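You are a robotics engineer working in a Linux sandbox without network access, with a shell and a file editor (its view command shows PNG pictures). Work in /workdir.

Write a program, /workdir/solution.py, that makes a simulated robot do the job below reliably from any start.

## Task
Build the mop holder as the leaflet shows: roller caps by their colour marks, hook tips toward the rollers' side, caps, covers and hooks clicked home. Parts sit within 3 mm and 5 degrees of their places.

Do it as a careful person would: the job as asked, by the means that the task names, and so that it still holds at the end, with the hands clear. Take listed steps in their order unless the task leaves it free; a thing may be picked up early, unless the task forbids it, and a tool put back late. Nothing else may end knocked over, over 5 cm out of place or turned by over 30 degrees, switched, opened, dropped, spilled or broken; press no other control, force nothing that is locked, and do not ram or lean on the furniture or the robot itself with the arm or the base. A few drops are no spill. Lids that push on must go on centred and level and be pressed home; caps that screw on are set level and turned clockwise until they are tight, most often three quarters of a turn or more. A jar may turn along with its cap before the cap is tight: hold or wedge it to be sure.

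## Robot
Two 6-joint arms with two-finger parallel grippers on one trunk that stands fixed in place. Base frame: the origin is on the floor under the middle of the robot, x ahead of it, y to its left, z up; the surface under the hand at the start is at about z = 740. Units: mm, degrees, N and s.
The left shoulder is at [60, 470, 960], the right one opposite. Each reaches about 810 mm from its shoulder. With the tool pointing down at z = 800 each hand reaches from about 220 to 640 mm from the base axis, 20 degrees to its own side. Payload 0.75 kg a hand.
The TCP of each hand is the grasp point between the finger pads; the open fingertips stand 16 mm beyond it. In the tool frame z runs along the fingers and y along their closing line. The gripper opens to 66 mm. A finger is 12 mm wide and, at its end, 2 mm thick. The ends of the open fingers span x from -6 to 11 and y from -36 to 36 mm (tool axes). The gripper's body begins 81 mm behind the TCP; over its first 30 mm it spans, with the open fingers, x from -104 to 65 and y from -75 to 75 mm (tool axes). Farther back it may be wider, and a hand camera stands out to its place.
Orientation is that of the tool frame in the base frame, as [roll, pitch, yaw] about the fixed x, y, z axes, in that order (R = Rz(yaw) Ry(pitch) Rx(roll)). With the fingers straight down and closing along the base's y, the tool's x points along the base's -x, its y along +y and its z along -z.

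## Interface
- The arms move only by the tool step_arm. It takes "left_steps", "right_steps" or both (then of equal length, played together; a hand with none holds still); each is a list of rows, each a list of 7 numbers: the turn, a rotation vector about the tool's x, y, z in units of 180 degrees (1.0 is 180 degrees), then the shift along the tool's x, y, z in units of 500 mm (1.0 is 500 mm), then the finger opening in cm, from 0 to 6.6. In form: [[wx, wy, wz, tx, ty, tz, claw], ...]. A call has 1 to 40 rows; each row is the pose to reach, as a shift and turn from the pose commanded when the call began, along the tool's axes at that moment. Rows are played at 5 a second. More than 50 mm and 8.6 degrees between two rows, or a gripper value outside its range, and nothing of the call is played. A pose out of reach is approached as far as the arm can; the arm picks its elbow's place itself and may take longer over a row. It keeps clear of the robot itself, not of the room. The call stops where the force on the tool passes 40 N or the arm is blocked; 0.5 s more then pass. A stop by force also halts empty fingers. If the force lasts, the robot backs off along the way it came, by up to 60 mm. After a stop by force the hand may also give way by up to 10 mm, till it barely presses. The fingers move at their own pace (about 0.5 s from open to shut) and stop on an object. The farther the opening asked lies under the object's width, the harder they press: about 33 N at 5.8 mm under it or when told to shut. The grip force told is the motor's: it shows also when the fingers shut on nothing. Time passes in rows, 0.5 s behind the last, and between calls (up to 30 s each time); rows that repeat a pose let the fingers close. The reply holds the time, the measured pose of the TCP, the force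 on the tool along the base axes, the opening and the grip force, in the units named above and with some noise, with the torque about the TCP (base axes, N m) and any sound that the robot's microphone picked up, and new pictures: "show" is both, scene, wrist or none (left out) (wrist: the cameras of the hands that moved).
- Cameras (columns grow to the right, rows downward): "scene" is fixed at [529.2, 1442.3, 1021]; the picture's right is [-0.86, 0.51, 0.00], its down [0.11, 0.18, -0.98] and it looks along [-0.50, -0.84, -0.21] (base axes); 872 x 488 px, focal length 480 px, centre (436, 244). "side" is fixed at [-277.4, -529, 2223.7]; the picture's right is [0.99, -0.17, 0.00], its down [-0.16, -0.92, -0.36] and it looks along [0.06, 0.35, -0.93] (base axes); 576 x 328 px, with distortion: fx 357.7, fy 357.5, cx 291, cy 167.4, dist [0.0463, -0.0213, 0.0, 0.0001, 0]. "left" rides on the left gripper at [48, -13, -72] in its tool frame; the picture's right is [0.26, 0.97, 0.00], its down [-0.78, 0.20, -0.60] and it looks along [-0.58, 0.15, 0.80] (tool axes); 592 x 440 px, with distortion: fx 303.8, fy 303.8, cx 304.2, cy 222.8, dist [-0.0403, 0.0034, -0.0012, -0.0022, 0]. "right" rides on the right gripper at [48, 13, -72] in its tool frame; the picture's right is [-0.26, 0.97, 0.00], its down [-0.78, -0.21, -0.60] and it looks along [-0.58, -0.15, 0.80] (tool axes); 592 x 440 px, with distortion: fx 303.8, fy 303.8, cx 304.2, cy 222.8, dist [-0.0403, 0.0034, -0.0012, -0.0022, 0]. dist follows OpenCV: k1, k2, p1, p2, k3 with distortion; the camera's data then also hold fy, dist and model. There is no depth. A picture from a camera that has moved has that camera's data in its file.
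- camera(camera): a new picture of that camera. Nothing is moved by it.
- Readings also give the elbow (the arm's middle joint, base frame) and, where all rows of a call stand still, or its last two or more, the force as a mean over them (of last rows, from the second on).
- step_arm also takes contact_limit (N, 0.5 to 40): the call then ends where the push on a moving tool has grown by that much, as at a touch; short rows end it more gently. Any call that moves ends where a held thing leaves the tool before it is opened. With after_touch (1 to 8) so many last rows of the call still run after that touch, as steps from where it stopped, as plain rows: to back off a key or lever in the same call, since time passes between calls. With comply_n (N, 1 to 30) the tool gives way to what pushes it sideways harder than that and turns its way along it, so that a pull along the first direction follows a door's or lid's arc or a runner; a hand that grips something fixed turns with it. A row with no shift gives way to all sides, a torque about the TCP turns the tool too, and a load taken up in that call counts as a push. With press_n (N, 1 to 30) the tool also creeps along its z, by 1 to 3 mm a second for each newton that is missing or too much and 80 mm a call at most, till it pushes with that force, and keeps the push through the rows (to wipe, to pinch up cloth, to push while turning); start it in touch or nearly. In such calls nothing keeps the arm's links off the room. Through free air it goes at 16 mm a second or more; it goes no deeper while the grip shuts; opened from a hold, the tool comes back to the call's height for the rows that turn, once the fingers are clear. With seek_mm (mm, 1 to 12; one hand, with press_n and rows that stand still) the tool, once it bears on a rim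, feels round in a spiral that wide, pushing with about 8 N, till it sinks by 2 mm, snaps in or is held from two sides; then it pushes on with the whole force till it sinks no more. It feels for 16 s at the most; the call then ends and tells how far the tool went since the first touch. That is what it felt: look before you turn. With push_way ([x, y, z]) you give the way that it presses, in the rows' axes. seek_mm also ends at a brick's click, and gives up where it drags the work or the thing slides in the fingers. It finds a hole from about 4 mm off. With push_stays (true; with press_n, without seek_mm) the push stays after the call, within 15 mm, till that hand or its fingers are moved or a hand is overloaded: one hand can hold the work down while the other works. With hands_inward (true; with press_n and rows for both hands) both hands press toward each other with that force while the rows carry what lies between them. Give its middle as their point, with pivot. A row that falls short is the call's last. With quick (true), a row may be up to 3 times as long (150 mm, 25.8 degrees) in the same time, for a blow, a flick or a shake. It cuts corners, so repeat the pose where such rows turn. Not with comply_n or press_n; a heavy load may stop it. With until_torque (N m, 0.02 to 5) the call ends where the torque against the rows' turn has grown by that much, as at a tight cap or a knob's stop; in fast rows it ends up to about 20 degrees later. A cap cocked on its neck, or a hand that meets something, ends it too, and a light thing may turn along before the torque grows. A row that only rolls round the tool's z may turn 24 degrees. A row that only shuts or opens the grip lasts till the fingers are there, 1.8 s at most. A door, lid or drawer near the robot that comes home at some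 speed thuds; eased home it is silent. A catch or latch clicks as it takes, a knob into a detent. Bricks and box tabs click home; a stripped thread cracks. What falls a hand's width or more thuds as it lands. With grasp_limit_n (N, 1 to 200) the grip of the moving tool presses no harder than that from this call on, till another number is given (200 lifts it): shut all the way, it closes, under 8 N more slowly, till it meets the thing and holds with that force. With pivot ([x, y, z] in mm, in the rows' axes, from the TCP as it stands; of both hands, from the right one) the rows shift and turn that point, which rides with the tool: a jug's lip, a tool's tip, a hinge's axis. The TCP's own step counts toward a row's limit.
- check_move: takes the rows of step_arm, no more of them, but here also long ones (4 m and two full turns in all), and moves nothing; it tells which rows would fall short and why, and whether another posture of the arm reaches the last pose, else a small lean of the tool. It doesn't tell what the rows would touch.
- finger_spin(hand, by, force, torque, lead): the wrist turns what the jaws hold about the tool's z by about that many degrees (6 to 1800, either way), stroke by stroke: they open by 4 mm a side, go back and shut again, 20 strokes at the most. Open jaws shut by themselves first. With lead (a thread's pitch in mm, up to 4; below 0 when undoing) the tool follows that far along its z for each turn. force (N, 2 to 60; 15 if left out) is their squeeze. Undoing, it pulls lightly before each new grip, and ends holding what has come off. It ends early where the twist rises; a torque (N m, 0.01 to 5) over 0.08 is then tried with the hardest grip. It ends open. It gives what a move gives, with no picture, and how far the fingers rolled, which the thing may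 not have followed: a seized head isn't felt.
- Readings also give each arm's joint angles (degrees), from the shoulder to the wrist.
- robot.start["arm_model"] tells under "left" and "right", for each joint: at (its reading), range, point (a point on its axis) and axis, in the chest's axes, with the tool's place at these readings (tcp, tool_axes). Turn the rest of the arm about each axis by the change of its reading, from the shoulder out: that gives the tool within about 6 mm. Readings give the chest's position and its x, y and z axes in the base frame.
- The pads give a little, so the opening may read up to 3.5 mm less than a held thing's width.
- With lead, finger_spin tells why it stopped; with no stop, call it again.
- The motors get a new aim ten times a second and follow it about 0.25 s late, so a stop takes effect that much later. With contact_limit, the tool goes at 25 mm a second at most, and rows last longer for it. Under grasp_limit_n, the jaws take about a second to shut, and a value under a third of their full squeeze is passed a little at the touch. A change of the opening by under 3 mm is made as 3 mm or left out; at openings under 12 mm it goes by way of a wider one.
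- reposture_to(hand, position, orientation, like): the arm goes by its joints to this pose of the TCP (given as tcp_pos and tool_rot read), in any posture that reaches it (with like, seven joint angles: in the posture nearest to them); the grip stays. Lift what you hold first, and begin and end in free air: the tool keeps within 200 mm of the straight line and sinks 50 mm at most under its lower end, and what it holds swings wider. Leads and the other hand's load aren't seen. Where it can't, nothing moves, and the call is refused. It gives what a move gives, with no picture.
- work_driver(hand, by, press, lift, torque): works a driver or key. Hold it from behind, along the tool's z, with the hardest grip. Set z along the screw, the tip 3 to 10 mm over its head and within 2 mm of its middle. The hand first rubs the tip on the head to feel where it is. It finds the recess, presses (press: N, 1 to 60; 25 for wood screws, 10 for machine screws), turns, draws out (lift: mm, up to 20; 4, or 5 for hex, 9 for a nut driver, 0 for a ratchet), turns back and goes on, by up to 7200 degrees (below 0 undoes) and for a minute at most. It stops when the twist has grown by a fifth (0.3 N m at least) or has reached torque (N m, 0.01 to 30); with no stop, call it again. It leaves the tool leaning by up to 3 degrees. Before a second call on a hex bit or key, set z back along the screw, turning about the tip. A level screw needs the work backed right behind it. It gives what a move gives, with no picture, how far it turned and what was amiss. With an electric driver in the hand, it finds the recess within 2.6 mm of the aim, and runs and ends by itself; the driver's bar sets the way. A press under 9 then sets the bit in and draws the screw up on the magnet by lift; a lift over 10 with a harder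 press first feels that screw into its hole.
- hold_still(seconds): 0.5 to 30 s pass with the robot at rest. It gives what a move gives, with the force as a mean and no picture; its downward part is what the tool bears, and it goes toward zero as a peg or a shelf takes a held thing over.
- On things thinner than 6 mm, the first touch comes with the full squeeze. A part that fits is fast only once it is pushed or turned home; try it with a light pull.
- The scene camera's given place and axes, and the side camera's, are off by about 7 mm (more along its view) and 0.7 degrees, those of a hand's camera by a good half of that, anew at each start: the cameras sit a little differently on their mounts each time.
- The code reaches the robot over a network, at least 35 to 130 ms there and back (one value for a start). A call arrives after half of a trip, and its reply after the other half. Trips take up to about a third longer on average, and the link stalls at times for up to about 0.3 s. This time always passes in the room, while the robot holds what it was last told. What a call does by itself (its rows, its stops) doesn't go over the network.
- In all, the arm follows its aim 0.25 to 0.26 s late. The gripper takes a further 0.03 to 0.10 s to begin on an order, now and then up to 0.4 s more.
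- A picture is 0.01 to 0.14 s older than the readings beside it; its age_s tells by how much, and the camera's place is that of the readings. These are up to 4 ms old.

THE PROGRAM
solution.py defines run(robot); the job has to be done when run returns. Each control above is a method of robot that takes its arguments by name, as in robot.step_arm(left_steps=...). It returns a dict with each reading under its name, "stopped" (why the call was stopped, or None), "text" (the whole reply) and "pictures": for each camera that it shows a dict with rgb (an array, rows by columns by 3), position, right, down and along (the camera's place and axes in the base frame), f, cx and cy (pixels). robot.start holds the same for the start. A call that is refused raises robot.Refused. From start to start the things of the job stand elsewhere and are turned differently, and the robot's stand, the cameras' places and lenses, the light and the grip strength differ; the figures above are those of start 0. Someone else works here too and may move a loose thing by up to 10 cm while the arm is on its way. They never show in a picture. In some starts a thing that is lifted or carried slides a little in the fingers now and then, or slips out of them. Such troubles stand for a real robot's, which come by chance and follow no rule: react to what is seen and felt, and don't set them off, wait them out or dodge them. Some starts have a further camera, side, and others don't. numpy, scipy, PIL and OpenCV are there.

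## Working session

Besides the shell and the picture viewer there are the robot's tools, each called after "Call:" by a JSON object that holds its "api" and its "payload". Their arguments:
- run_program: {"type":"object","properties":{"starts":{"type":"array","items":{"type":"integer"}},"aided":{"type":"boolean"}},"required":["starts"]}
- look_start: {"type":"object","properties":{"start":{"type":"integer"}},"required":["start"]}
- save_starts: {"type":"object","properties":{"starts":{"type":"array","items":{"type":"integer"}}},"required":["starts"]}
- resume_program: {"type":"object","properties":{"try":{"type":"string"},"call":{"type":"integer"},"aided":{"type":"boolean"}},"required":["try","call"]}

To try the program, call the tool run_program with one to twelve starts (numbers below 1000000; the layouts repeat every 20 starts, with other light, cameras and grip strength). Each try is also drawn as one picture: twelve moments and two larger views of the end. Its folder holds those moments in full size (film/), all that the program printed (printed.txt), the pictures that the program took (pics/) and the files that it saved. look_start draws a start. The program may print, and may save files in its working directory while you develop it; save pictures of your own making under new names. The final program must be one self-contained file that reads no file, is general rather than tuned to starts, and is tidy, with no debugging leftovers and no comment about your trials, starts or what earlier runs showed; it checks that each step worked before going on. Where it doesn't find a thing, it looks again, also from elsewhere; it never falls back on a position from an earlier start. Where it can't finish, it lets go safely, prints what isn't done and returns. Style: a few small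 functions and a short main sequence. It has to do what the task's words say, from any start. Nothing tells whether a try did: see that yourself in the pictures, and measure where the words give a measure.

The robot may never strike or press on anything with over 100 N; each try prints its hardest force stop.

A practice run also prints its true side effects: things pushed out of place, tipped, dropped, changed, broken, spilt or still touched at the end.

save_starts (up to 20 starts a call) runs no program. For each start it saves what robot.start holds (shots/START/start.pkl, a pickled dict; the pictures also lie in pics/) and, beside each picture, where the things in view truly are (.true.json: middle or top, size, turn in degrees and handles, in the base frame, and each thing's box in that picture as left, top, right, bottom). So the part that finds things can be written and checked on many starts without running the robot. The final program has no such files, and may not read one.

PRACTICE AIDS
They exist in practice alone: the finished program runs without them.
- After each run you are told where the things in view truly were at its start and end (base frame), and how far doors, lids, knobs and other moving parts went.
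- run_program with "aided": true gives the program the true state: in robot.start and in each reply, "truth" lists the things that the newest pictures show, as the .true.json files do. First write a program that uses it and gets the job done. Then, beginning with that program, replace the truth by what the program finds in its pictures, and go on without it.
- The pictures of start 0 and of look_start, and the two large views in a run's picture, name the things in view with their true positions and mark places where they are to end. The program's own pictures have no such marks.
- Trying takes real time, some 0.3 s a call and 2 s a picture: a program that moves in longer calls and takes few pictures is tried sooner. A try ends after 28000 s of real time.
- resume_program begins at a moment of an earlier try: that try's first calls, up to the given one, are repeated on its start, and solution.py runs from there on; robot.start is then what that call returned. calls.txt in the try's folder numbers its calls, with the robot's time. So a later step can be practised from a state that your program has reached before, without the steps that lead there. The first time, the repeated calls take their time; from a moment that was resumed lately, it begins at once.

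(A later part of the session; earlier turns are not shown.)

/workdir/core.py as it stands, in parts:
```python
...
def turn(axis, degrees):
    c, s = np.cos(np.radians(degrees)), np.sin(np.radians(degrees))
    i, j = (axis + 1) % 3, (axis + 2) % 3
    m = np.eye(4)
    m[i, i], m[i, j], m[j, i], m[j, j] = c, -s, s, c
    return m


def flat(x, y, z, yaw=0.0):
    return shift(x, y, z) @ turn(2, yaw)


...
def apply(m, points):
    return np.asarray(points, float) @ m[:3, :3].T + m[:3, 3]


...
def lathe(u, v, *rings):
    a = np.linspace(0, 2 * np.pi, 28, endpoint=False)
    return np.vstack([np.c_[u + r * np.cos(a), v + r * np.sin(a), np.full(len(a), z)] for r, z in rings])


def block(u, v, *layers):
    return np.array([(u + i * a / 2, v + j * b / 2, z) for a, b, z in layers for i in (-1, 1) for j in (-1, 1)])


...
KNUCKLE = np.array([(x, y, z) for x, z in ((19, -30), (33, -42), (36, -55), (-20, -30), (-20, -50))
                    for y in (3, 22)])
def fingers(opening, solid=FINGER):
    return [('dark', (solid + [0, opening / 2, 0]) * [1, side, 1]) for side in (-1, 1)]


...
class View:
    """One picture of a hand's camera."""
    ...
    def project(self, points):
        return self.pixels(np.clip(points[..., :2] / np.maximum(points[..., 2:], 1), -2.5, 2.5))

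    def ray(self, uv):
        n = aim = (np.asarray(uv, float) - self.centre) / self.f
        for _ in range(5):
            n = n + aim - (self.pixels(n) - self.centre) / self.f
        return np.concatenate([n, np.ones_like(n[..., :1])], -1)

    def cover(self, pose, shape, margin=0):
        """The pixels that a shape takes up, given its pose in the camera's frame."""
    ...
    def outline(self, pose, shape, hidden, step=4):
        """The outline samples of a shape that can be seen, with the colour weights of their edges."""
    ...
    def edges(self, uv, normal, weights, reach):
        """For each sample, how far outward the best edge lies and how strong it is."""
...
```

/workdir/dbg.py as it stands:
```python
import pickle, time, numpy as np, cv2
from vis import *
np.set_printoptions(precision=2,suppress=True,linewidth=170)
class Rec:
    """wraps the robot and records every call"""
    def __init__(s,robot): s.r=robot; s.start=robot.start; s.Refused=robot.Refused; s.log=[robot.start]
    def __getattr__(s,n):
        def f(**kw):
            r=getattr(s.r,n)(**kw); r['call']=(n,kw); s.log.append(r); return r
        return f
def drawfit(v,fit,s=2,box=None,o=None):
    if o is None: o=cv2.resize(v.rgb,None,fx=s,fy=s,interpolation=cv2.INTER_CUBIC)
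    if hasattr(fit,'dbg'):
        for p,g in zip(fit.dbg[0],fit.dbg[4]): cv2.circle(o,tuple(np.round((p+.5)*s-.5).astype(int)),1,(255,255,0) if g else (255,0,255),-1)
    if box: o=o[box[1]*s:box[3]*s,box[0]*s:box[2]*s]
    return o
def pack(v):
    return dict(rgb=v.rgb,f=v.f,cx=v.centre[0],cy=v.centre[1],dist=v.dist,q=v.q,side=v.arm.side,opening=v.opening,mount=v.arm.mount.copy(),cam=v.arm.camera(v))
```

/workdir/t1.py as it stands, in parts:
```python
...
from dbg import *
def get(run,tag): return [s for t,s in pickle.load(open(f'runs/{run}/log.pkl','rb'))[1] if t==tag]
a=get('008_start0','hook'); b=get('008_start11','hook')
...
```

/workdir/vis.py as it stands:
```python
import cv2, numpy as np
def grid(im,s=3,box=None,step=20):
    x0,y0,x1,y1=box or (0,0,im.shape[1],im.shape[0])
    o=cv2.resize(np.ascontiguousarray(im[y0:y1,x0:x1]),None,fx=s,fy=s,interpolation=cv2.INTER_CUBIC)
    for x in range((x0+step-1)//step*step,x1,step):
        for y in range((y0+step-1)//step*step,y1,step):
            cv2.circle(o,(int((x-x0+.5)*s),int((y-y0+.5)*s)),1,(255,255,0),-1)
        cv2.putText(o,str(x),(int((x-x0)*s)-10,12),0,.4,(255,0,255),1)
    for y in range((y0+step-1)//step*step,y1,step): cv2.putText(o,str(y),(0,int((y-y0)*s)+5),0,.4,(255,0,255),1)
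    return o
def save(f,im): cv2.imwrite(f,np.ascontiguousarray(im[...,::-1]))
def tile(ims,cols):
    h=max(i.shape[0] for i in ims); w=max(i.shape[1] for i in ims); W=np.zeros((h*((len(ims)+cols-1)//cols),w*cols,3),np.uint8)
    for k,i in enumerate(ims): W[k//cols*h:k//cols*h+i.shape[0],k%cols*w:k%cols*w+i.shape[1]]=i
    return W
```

View /workdir/v/a.png

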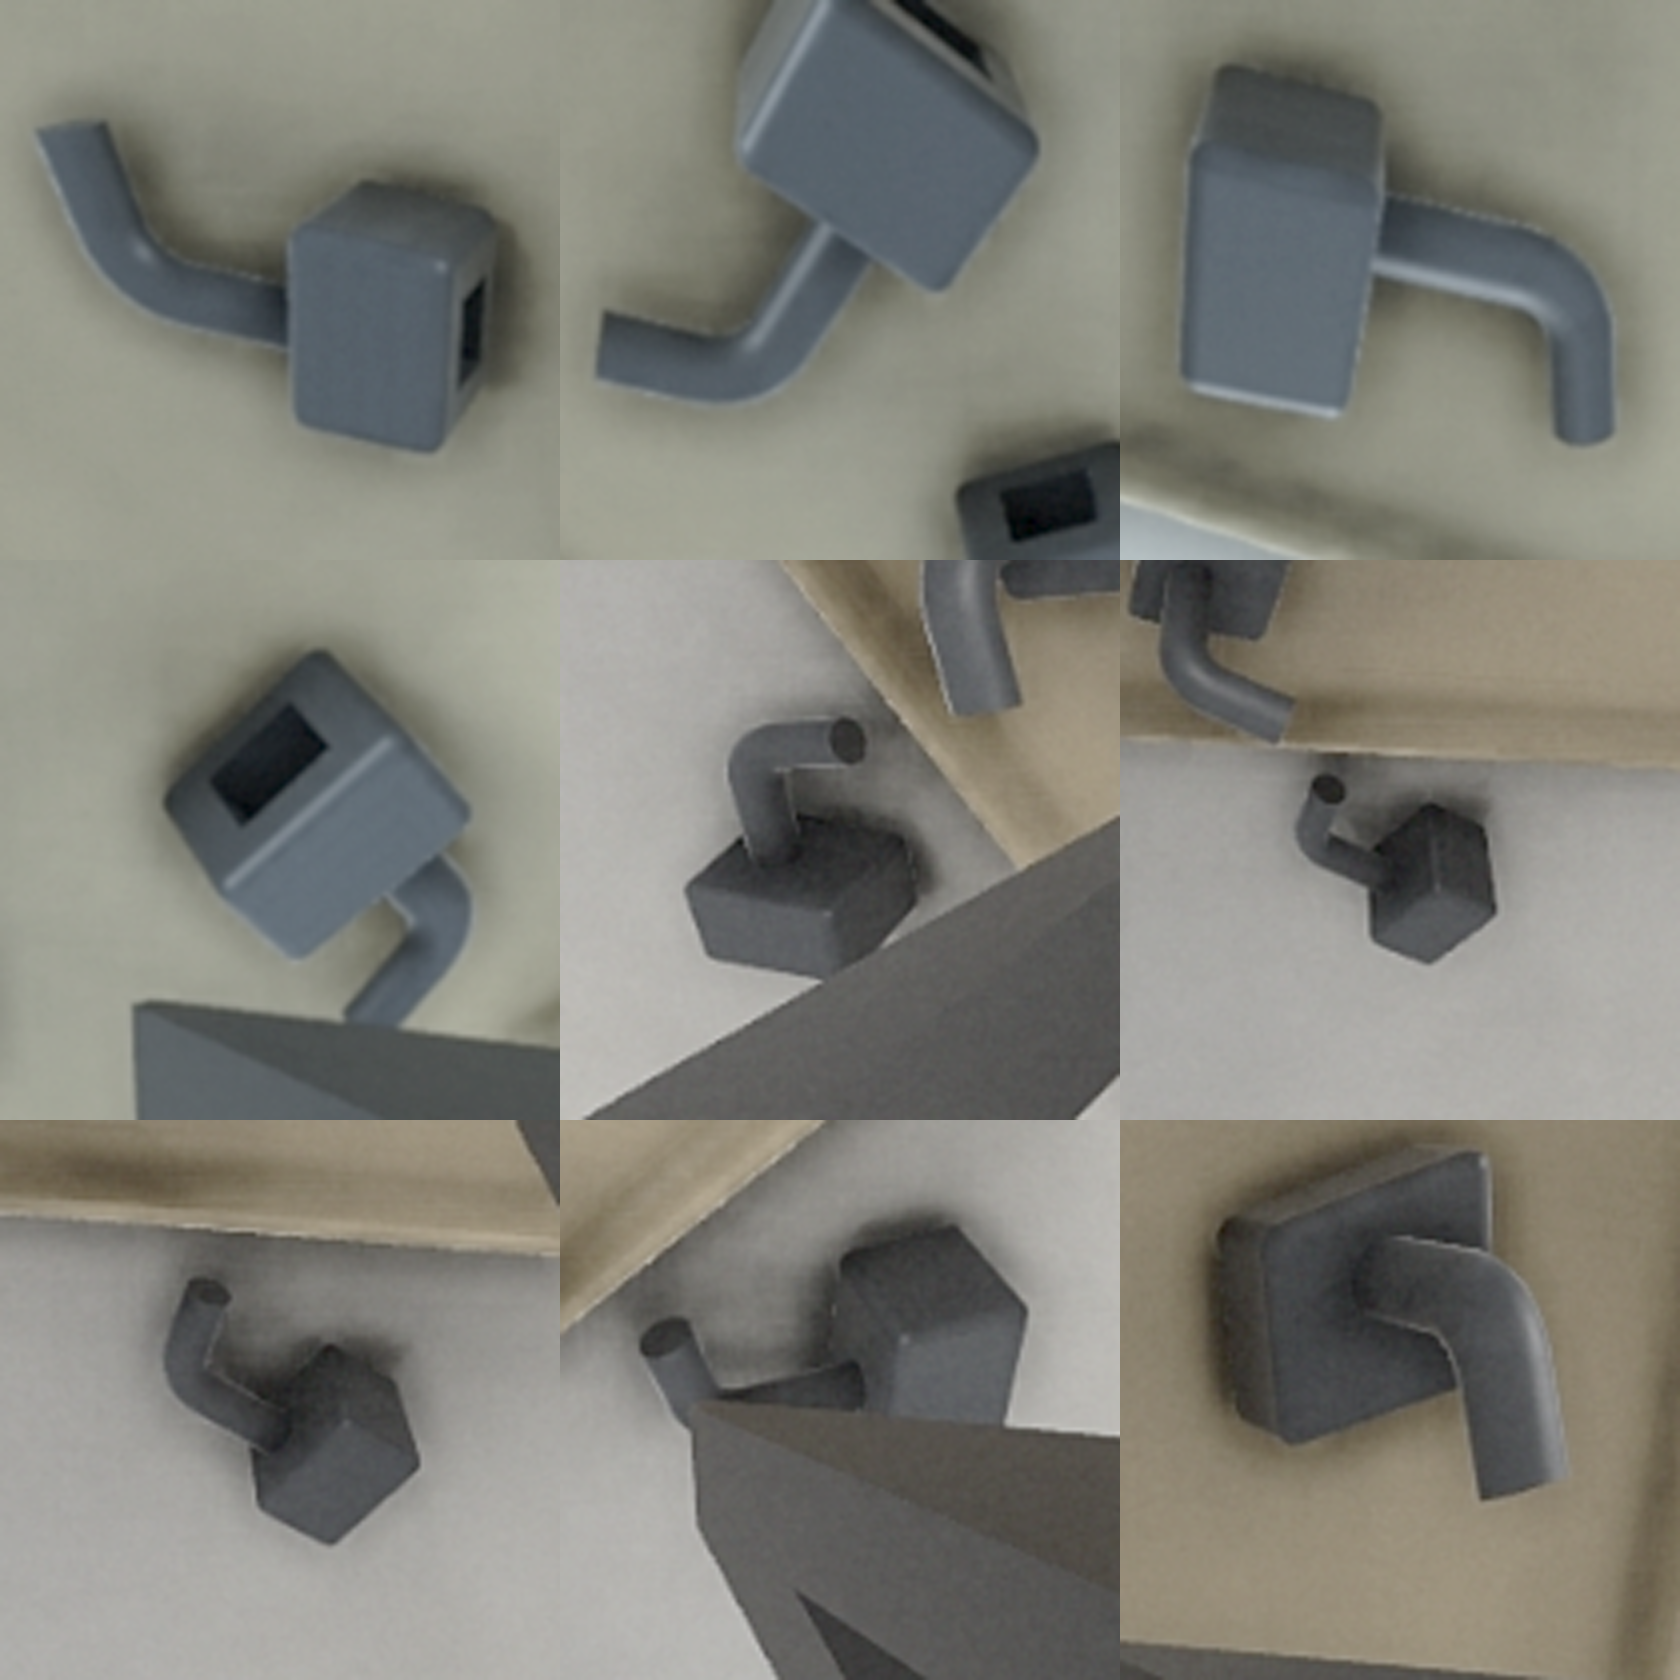

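View /workdir/v/b.png

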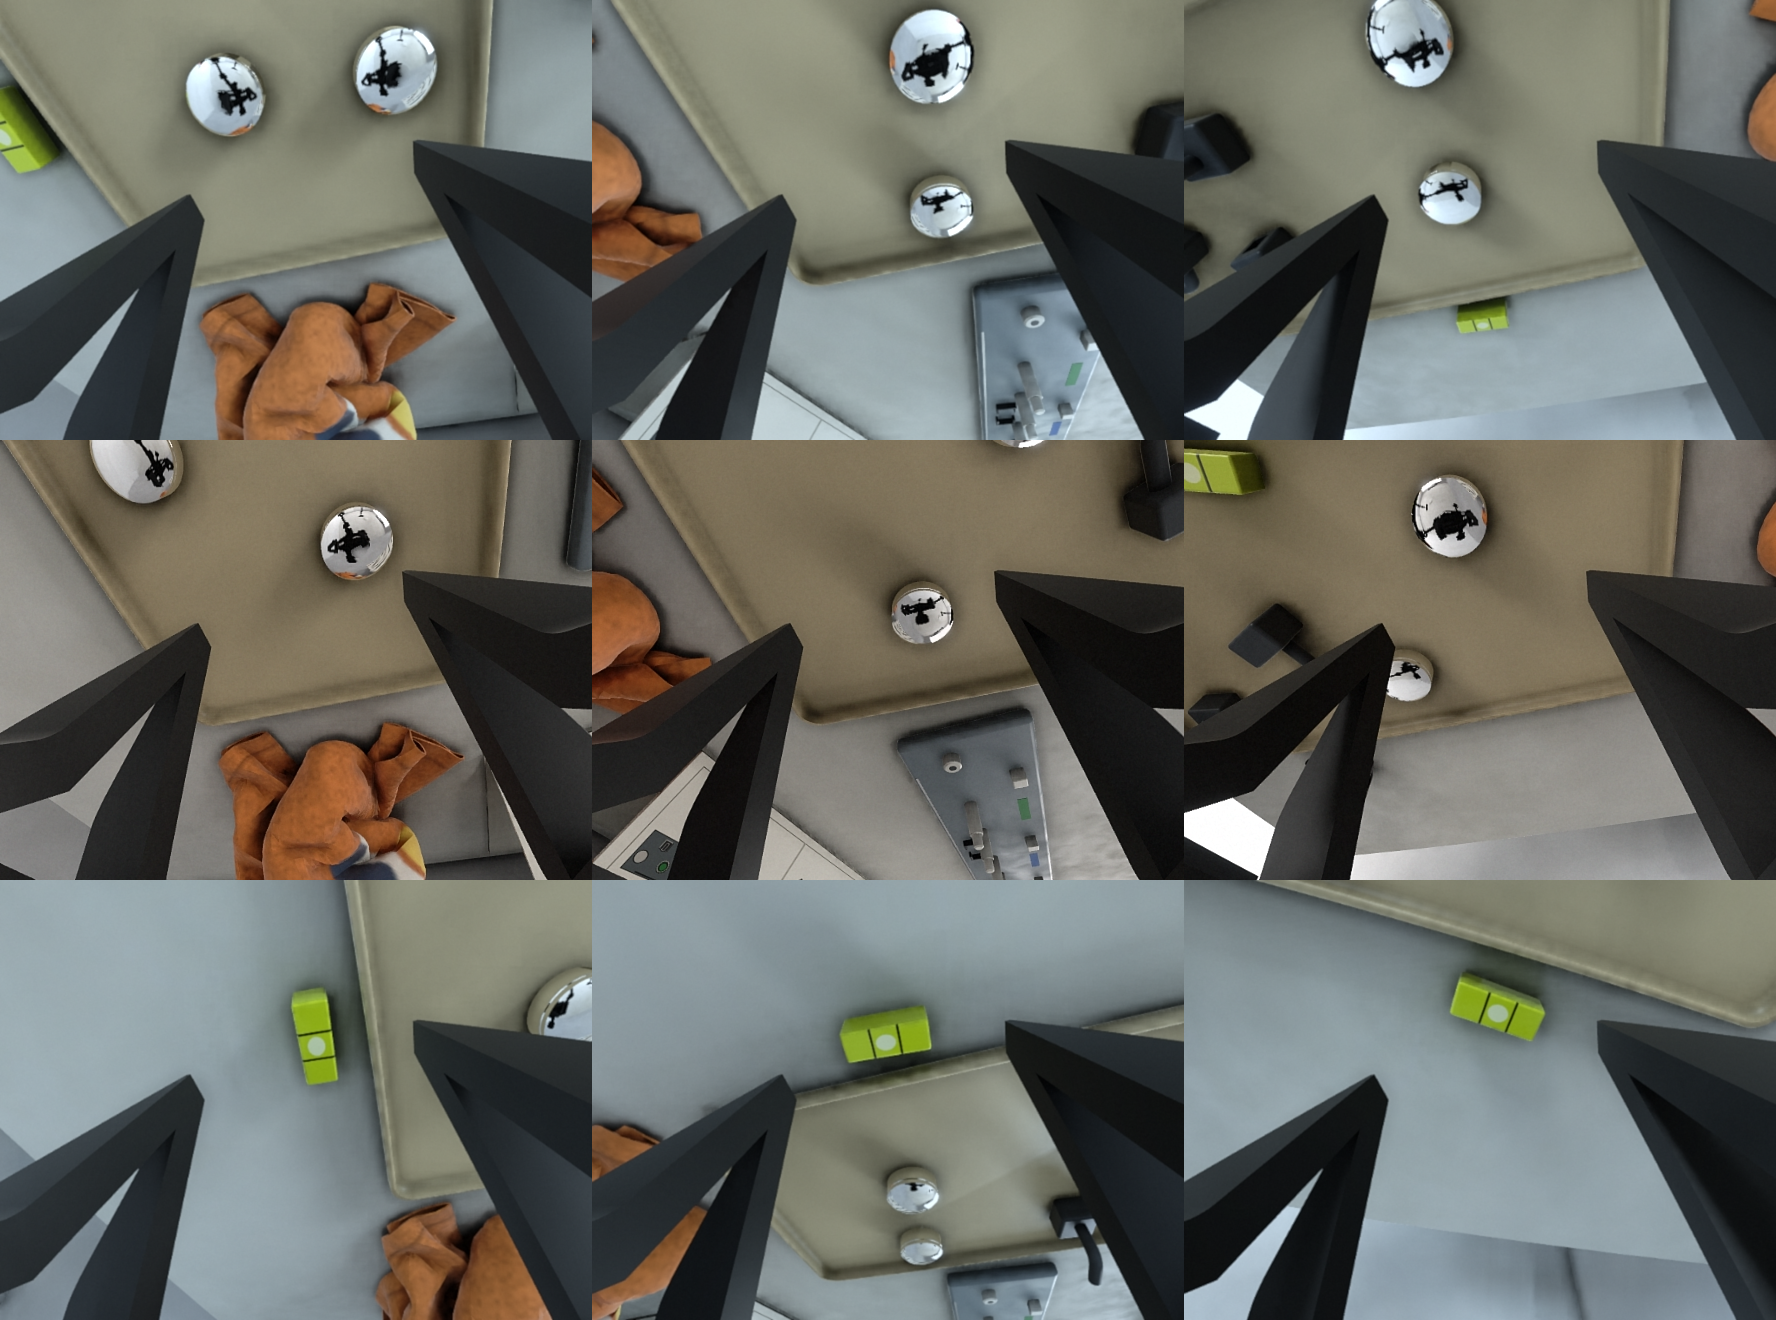

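```bash
cd /workdir; cat > shapefit.py <<'E'
import pickle,sys
from core import *
from dbg import *
from scipy.optimize import least_squares
def mk(s):
    v=View(s); v.cam=s['cam']; v.q=s['q']; v.opening=s['opening']
    v.hidden=v.cover(inv(s['mount']),fingers(s['opening'])+fingers(s['opening'],KNUCKLE),4); return v
def get(run,*tags): return [mk(s) for t,s in pickle.load(open(f'runs/{run}/log.pkl','rb'))[1] if t in tags]
def sdist(v,pose,shape,pts):
    best=np.full(len(pts),1e9)
    for _,P in shape:
        uv=v.project(apply(pose,P)); h=uv[cv2.convexHull(uv.astype(np.float32),returnPoints=False)[:,0]]
        e=np.roll(h,-1,0)-h; L=norm(e,axis=1); ok=L>1e-3; h,e,L=h[ok],e[ok],L[ok]; n=e[:,::-1]*[1,-1]/L[:,None]
        best=np.minimum(best,((pts[:,None]-h[None])*n[None]).sum(2).max(1))
    return best
def multifit(objs,shape_of,p0,ps,reaches=(8,5,3,2,2),pv=.4):
    """objs: list of (views, posefn, x0). per view image shift prior pv px"""
    p=np.array(p0,float); xs=[np.array(o[2],float) for o in objs]
    for reach in reaches:
        T=[]
        for k,(vs,pf,_) in enumerate(objs):
            for v in vs:
                pose=inv(v.cam)@pf(xs[k],p); pts,uv,n,w=v.outline(pose,shape_of(p),v.hidden,3)
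                if len(uv)<20: continue
                g,s=v.edges(uv,n,w,reach); ok=s>2.5
                if ok.sum()>15: T.append((k,v,(uv+n*g[:,None])[ok]))
        sizes=np.cumsum([len(p)]+[len(x) for x in xs])
        def res(z):
            pp,*rest=np.split(z,sizes); sh=rest[-1].reshape(-1,2); S=shape_of(pp)
            return np.concatenate([sdist(v,inv(v.cam)@objs[k][1](rest[k],pp),S,t+sh[i]) for i,(k,v,t) in enumerate(T)]+[(pp-p0)/ps,sh.ravel()/pv])
        r=least_squares(res,np.r_[p,np.concatenate(xs),np.zeros(2*len(T))],loss='cauchy',f_scale=max(.5,reach/4),max_nfev=12,diff_step=None,x_scale=1.)
        p,*rest=np.split(r.x,sizes); xs=rest[:-1]
        print(reach,len(T),np.median(abs(r.fun)),p,xs,flush=True)
    return p,xs
def show(objs,shape_of,p,xs,f,r=60,k=3,cols=5,mx=15):
    ims=[]
    for (vs,pf,_),x in zip(objs,xs):
        for v in vs:
            pose=inv(v.cam)@pf(x,p); pts,uv,n,w=v.outline(pose,shape_of(p),v.hidden,3)
            if len(uv)<20: continue
            o=cv2.resize((255*(v.rgb/255.)**.6).astype(np.uint8),None,fx=k,fy=k,interpolation=cv2.INTER_CUBIC)
            for u in uv: cv2.circle(o,tuple(np.round((u+.5)*k-.5).astype(int)),1,(255,255,0),-1)
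            c=uv.mean(0); x0=int(np.clip(c[0]-r,0,592-2*r)); y0=int(np.clip(c[1]-r,0,440-2*r))
            ims.append(o[y0*k:(y0+2*r)*k,x0*k:(x0+2*r)*k])
    st=max(1,len(ims)//mx); save(f,tile(ims[::st][:mx],cols))
def ground(v,uv,z):
    d=v.cam[:3,:3]@v.ray(uv); return v.cam[:3,3]+d*(z-v.cam[2,3])/d[2]
E
cat > t2.py <<'E'
from shapefit import *
a=get('008_start0','hook'); b=get('008_start11','hook')
def rbox(a,b,h,r):
    out=[]
    for i in(-1,1):
        for j in(-1,1):
            for k in(-1,1):
                c=np.array([i*(a/2-r),j*(b/2-r),h/2+k*(h/2-r)]); s=np.array([i,j,k])
                for d in ((1,0,0),(0,1,0),(0,0,1),(1,1,0),(1,0,1),(0,1,1),(1,1,1)): out.append(c+s*np.array(d)/norm(d)*r)
    return np.array(out)
def ring(c,t,r):
    a=np.linspace(0,2*np.pi,16,endpoint=False); return np.array([0,*c])+r*(np.cos(a)[:,None]*[1,0,0]+np.sin(a)[:,None]*[0,np.cos(t),-np.sin(t)])
def hook(p):
    A,B,H,rr,r,y0,z1,R,al,L=p; al=np.radians(al)
    rings=[ring((y0,H-1),0,r)]
    for t in np.linspace(0,al,4): rings.append(ring((y0+R*(1-np.cos(t)),z1+R*np.sin(t)),t,r))
    rings.append(ring((y0+R*(1-np.cos(al))+L*np.sin(al),z1+R*np.sin(al)+L*np.cos(al)),al,r))
    return [('dark',rbox(A,B,H,rr))]+[('dark',np.vstack(rings[i:i+2])) for i in range(5)]
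p0=np.array([22,22,14,1.5,3.5,-3,28,9,60,11.]); ps=np.array([3,3,3,1,1,3,4,4,10,4])
up=lambda x,p: flat(x[0],x[1],744,x[2])
def side(sg): return lambda x,p: flat(x[0],x[1],744+p[0]/2,x[2])@turn(1,90*sg)
def init(v,blockuv,z,pf,views):
    g=ground(v,blockuv,z); best=None
    for yaw in range(0,360,10):
        W=pf([0,0,yaw],p0); c=apply(W,[0,0,7]); x=[g[0]-c[0],g[1]-c[1],yaw]
        m=v.cover(inv(v.cam)@pf(x,p0),hook(p0)); s=(v.smooth.mean(2)[m]<60).mean()
        if best is None or s>best[0]: best=(s,x)
    print(best); return (views,pf,best[1])
objs=[]
for v,uv,vs in ((a[0],(187,118),a),(a[0],(310,133),a)):
    c=[init(v,uv,755,side(s),vs) for s in(1,-1)]
    sc=[(v.smooth.mean(2)[v.cover(inv(v.cam)@o[1](o[2],p0),hook(p0))]<60).mean() for o in c]; objs.append(c[int(np.argmax(sc))])
objs+= [init(b[0],(130,133),751,up,b),init(b[0],(282,85),751,up,b)]
p,xs=multifit(objs,hook,p0,ps,(8,5,3,2))
show(objs,hook,p,xs,'v/a.png')
P=np.vstack([q for _,q in hook(p)]); print(P.min(0),P.max(0))
for o,x in zip(objs,xs): W=o[1](x,p); print(apply(W,(P.min(0)+P.max(0))/2),x)
E
time python t2.py
```

```text
(np.float64(0.8630541871921182), [np.float64(308.06268822169227), np.float64(-415.634799529545), 250])
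(np.float64(0.9536837053035757), [np.float64(309.1685472184126), np.float64(-416.1504700485553), 60])
(np.float64(0.8715189873417721), [np.float64(318.81825597970226), np.float64(-370.48737525344495), 350])
(np.float64(0.9487179487179487), [np.float64(332.60556452187313), np.float64(-370.48737525344495), 10])
(np.float64(0.9674134419551935), [np.float64(294.6846142535462), np.float64(-418.18722760340415), 20])
(np.float64(0.9718998167379352), [np.float64(293.262959446467), np.float64(-337.60678754897606), 190])
8 40 0.783568989963882 [21.9  21.04 14.86  0.76  3.12 -3.07 30.32  7.07 70.16 11.18] [array([ 309.91, -414.9 ,   61.14]), array([ 332.6 , -370.83,   10.64]), array([ 294.75, -417.41,    6.52]), array([ 294.98, -335.92,  185.58])]
5 40 0.5666476700398205 [21.35 20.93 14.96  0.64  3.02 -3.03 30.53  7.12 71.42 10.98] [array([ 310.01, -414.82,   61.22]), array([ 332.61, -370.73,   10.77]), array([ 294.46, -417.13,   -4.17]), array([ 294.9 , -336.85,  185.46])]
3 40 0.3958242717056999 [21.27 20.9  15.09  0.79  3.06 -2.86 30.25  7.71 72.35 10.38] [array([ 310.03, -414.68,   61.5 ]), array([ 332.56, -370.74,   11.01]), array([ 294.26, -416.87,   -9.68]), array([ 294.83, -336.75,  185.65])]
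2 40 0.34494324832816314 [21.26 20.99 15.24  0.96  3.08 -2.78 30.71  7.16 72.14 10.74] [array([ 310.05, -414.61,   61.42]), array([ 332.6 , -370.68,   11.01]), array([ 294.24, -416.81,  -10.23]), array([ 294.87, -336.53,  185.58])]
[-10.63 -10.49  -0.  ] [10.63 13.35 43.76]
[ 298.33 -433.14  754.63] [ 310.05 -414.61   61.42]
[ 310.85 -373.46  754.63] [ 332.6  -370.68   11.01]
[ 294.5  -415.41  765.88] [ 294.24 -416.81  -10.23]
[ 295.01 -337.95  765.88] [ 294.87 -336.53  185.58]
real	1m32.572s
user	1m36.850s
sys	0m0.392s
```

View /workdir/v/a.png

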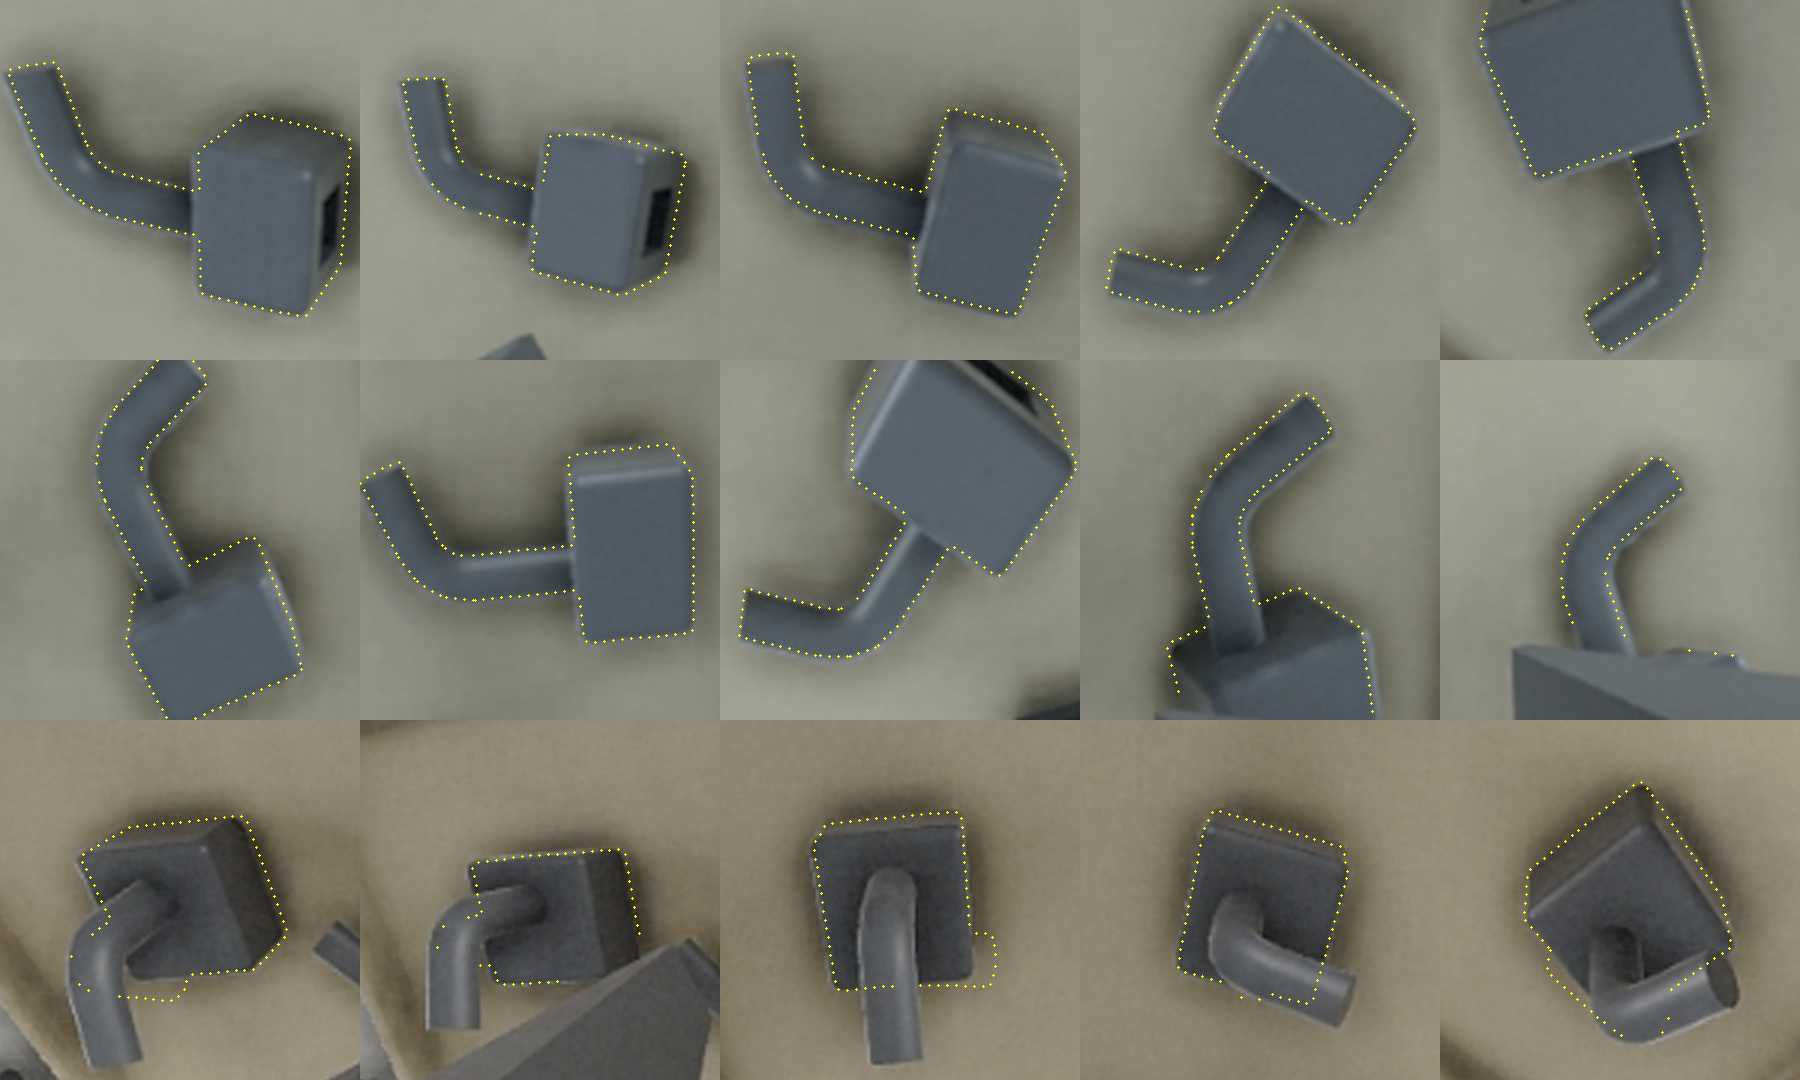

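```bash
cd /workdir; cat > t2.py <<'E'
from shapefit import *
a=get('008_start0','hook'); b=get('008_start11','hook')
def rbox(a,b,h,r):
    out=[]
    for i in(-1,1):
        for j in(-1,1):
            for k in(-1,1):
                c=np.array([i*(a/2-r),j*(b/2-r),h/2+k*(h/2-r)]); s=np.array([i,j,k])
                for d in ((1,0,0),(0,1,0),(0,0,1),(1,1,0),(1,0,1),(0,1,1),(1,1,1)): out.append(c+s*np.array(d)/norm(d)*r)
    return np.array(out)
def ring(c,t,r):
    a=np.linspace(0,2*np.pi,16,endpoint=False); return np.array([0,*c])+r*(np.cos(a)[:,None]*[1,0,0]+np.sin(a)[:,None]*[0,np.cos(t),-np.sin(t)])
def hook(p):
    A,B,H,rr,r,y0,z1,R,al,L=p; al=np.radians(al)
    rings=[ring((y0,H-1),0,r)]
    for t in np.linspace(0,al,4): rings.append(ring((y0+R*(1-np.cos(t)),z1+R*np.sin(t)),t,r))
    rings.append(ring((y0+R*(1-np.cos(al))+L*np.sin(al),z1+R*np.sin(al)+L*np.cos(al)),al,r))
    return [('dark',rbox(A,B,H,rr))]+[('dark',np.vstack(rings[i:i+2])) for i in range(5)]
p0=np.array([22,20,15,1.2,3,-3,30.5,7.2,72,10.7]); ps=np.array([3,3,3,1,1,3,4,4,10,4])
up=lambda x,p: flat(x[0],x[1],744+x[3],x[2])
def side(sg): return lambda x,p: flat(x[0],x[1],744+p[0]/2+x[3],x[2])@turn(1,90*sg)
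objs=[(a,side(-1),[310,-414.6,61.4,0]),(a,side(-1),[332.6,-370.7,11,0]),(b,up,[294.2,-416.8,-100,0]),(b,up,[294.9,-336.5,-84,0])]
p,xs=multifit(objs,hook,p0,ps,(4,3,2))
P=np.vstack([q for _,q in hook(p)]); print(P.min(0),P.max(0))
show(objs,hook,p,xs,'v/a.png',k=2,cols=6,mx=12)
E
cat > t3.py <<'E'
from shapefit import *
a=get('008_start0','hook','cover','level','survey'); b=get('008_start11','hook','cover','level','survey')
c0=get('008_start0','cover')[0]
for uv in ((225,95),(396,70)): print(ground(c0,uv,752))
def cover(p):
    r,h,H=p; return [('white',lathe(0,0,(r,0),*[(r*np.cos(t),h+(H-h)*np.sin(t)) for t in np.linspace(0,1.4,6)]))]
objs=[(a,lambda x,p: flat(x[0],x[1],744),ground(c0,uv,752)[:2]) for uv in ((225,95),(396,70))]
p=np.array([13,8,13.]); xs=[o[2] for o in objs]
show(objs,cover,p,xs,'v/b.png',r=45,k=4,cols=5,mx=15)
lv=get('008_start0','level')[0]; g=ground(lv,(316,165),755); print(g)
def level(p):
    A,B,H,c=p; return [('lime',block(0,0,(A,B,0),(A,B,H-c),(A-2*c,B-2*c,H)))]
objs=[(a,lambda x,p: flat(x[0],x[1],740+x[3],x[2]),[g[0],g[1],176,0])]
p,xs=multifit(objs,level,np.array([32,12,14.5,.8]),np.array([1,1,1,1.]),(5,3,2))
E
(python t2.py > t2.out &) ; python t3.py; sleep 30; cat t2.out
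```

```text
[ 456.6  -430.89  752.  ]
[ 464.17 -368.04  752.  ]
[ 446.24 -524.46  755.  ]
5 10 0.2360824210717425 [31.36 11.54 13.74 -0.16] [array([ 446.44, -524.42,  175.9 ,    1.17])]
3 10 0.2173402832318676 [31.29 11.48 13.75 -0.21] [array([ 446.52, -524.46,  175.86,    1.2 ])]
2 10 0.21251493088174267 [31.31 11.49 13.8  -0.2 ] [array([ 446.54, -524.43,  175.89,    1.21])]
4 40 0.45655996860765846 [20.87 20.87 14.94  0.61  3.04 -2.93 30.41  7.18 71.78 10.73] [array([ 309.91, -414.75,   61.3 ,    0.84]), array([ 332.57, -370.83,   10.84,    0.69]), array([ 294.14, -416.89, -100.34,    1.25]), array([ 294.86, -337.38,  -84.65,    0.5 ])]
```

View /workdir/v/b.png

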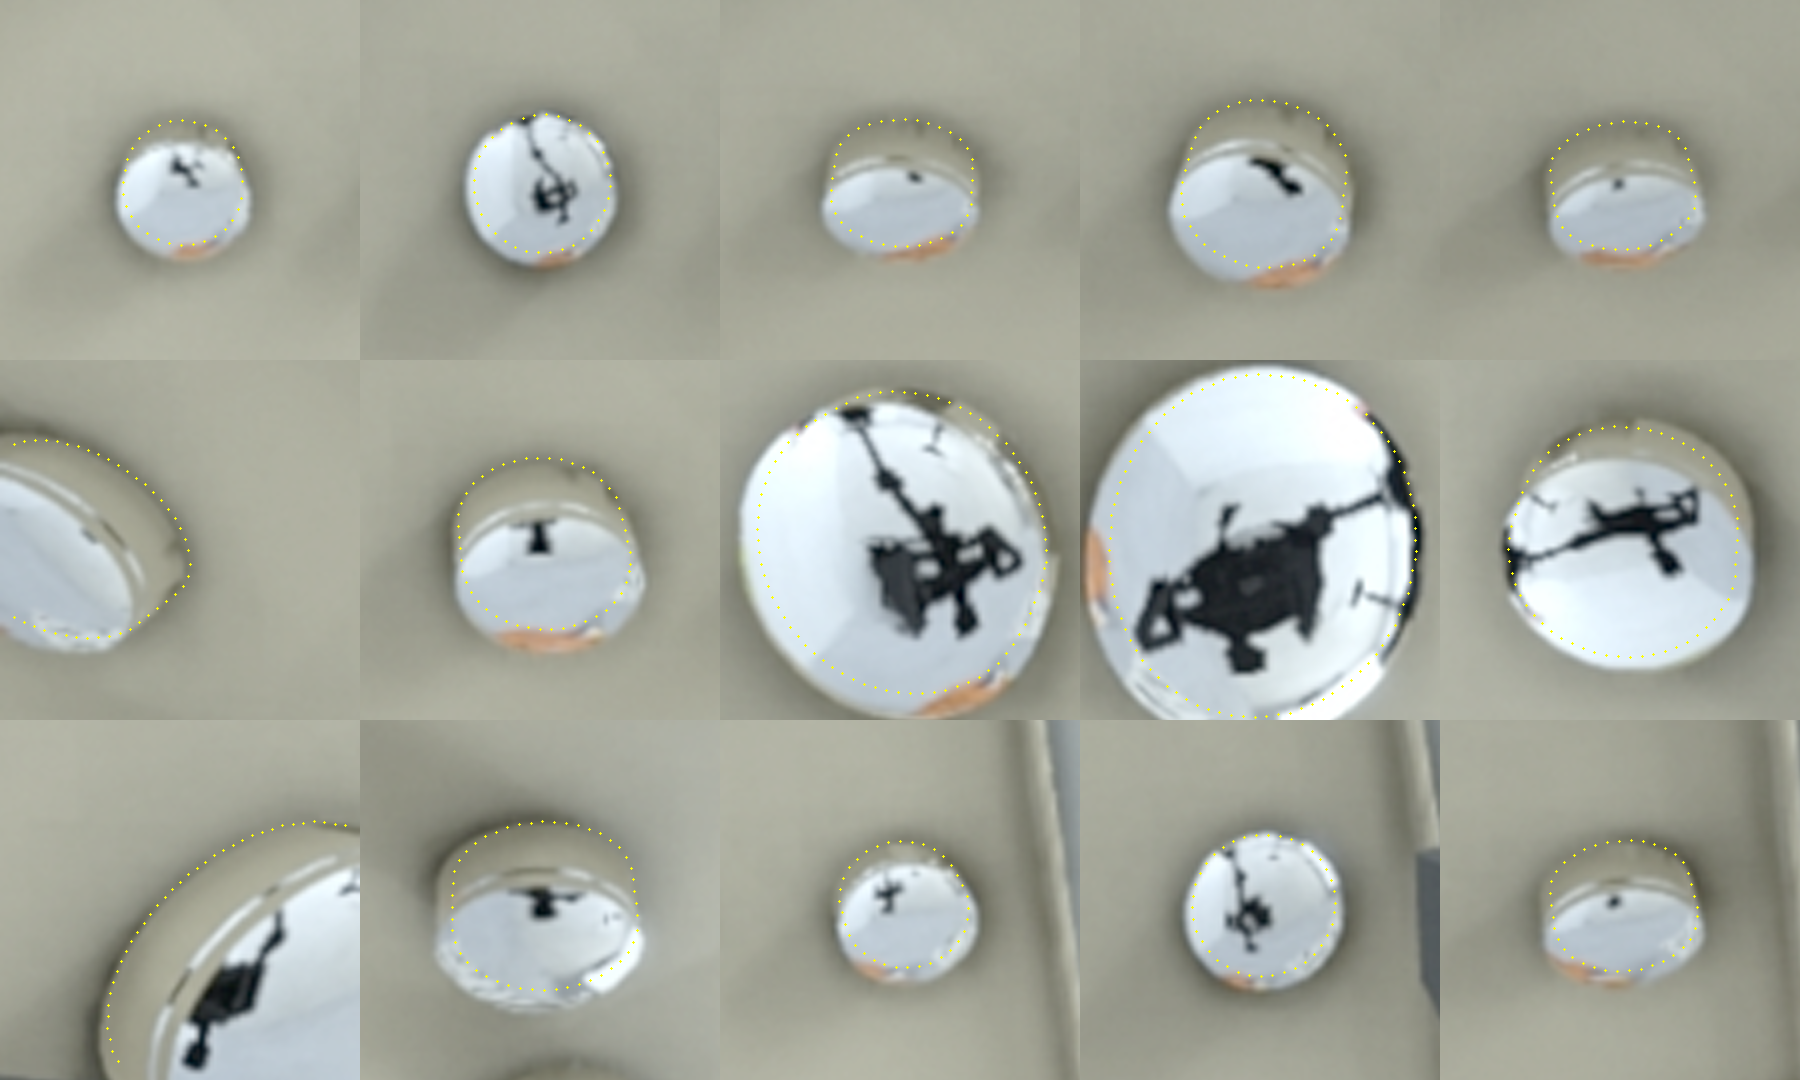

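```bash
cd /workdir; cat t2.out; cat > t3.py <<'E'
from shapefit import *
a=get('008_start0','hook','cover','level','survey')
c0=get('008_start0','cover')[0]
def cover(p):
    r,h,H=p; return [('white',lathe(0,0,(r,h),(r*.7,h+(H-h)*.55),(r*.3,H)))]
objs=[(a,lambda x,p: flat(x[0],x[1],745),ground(c0,uv,757)[:2]) for uv in ((225,95),(396,70))]
p,xs=multifit(objs,cover,np.array([13.5,12,15.]),np.array([2,3,3.]),(5,3,2))
show(objs,cover,p,xs,'v/b.png',r=45,k=3,cols=6,mx=12)
# orthophoto of the tray at several heights
vs=get('008_start0','hook','cover','level','survey')
def ortho(v,z,x0,x1,y0,y1,s=2):
    X,Y=np.meshgrid(np.arange(x1,x0,-1/s),np.arange(y1,y0,-1/s),indexing='ij')
    P=apply(inv(v.cam),np.stack([X,Y,np.full(X.shape,z)],-1)); uv=v.project(P).astype(np.float32)
    o=cv2.remap(v.rgb,uv[...,0],uv[...,1],cv2.INTER_LINEAR); return o
save('v/c.png',tile([grid(ortho(vs[k],z,230,580,-560,-300),1,step=40) for z in (745,752) for k in (0,1,11)],3))
E
python t3.py
```

```text
4 40 0.45655996860765846 [20.87 20.87 14.94  0.61  3.04 -2.93 30.41  7.18 71.78 10.73] [array([ 309.91, -414.75,   61.3 ,    0.84]), array([ 332.57, -370.83,   10.84,    0.69]), array([ 294.14, -416.89, -100.34,    1.25]), array([ 294.86, -337.38,  -84.65,    0.5 ])]
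5 23 0.4266622609042636 [13.92 10.63 15.55] [array([ 457.16, -430.6 ]), array([ 464.56, -368.84])]
3 23 0.30985452761352805 [14.04 10.39 15.35] [array([ 457.52, -430.95]), array([ 465.04, -368.68])]
2 23 0.28444720113968547 [14.05 10.38 15.65] [array([ 457.55, -431.  ]), array([ 465.06, -368.68])]
```

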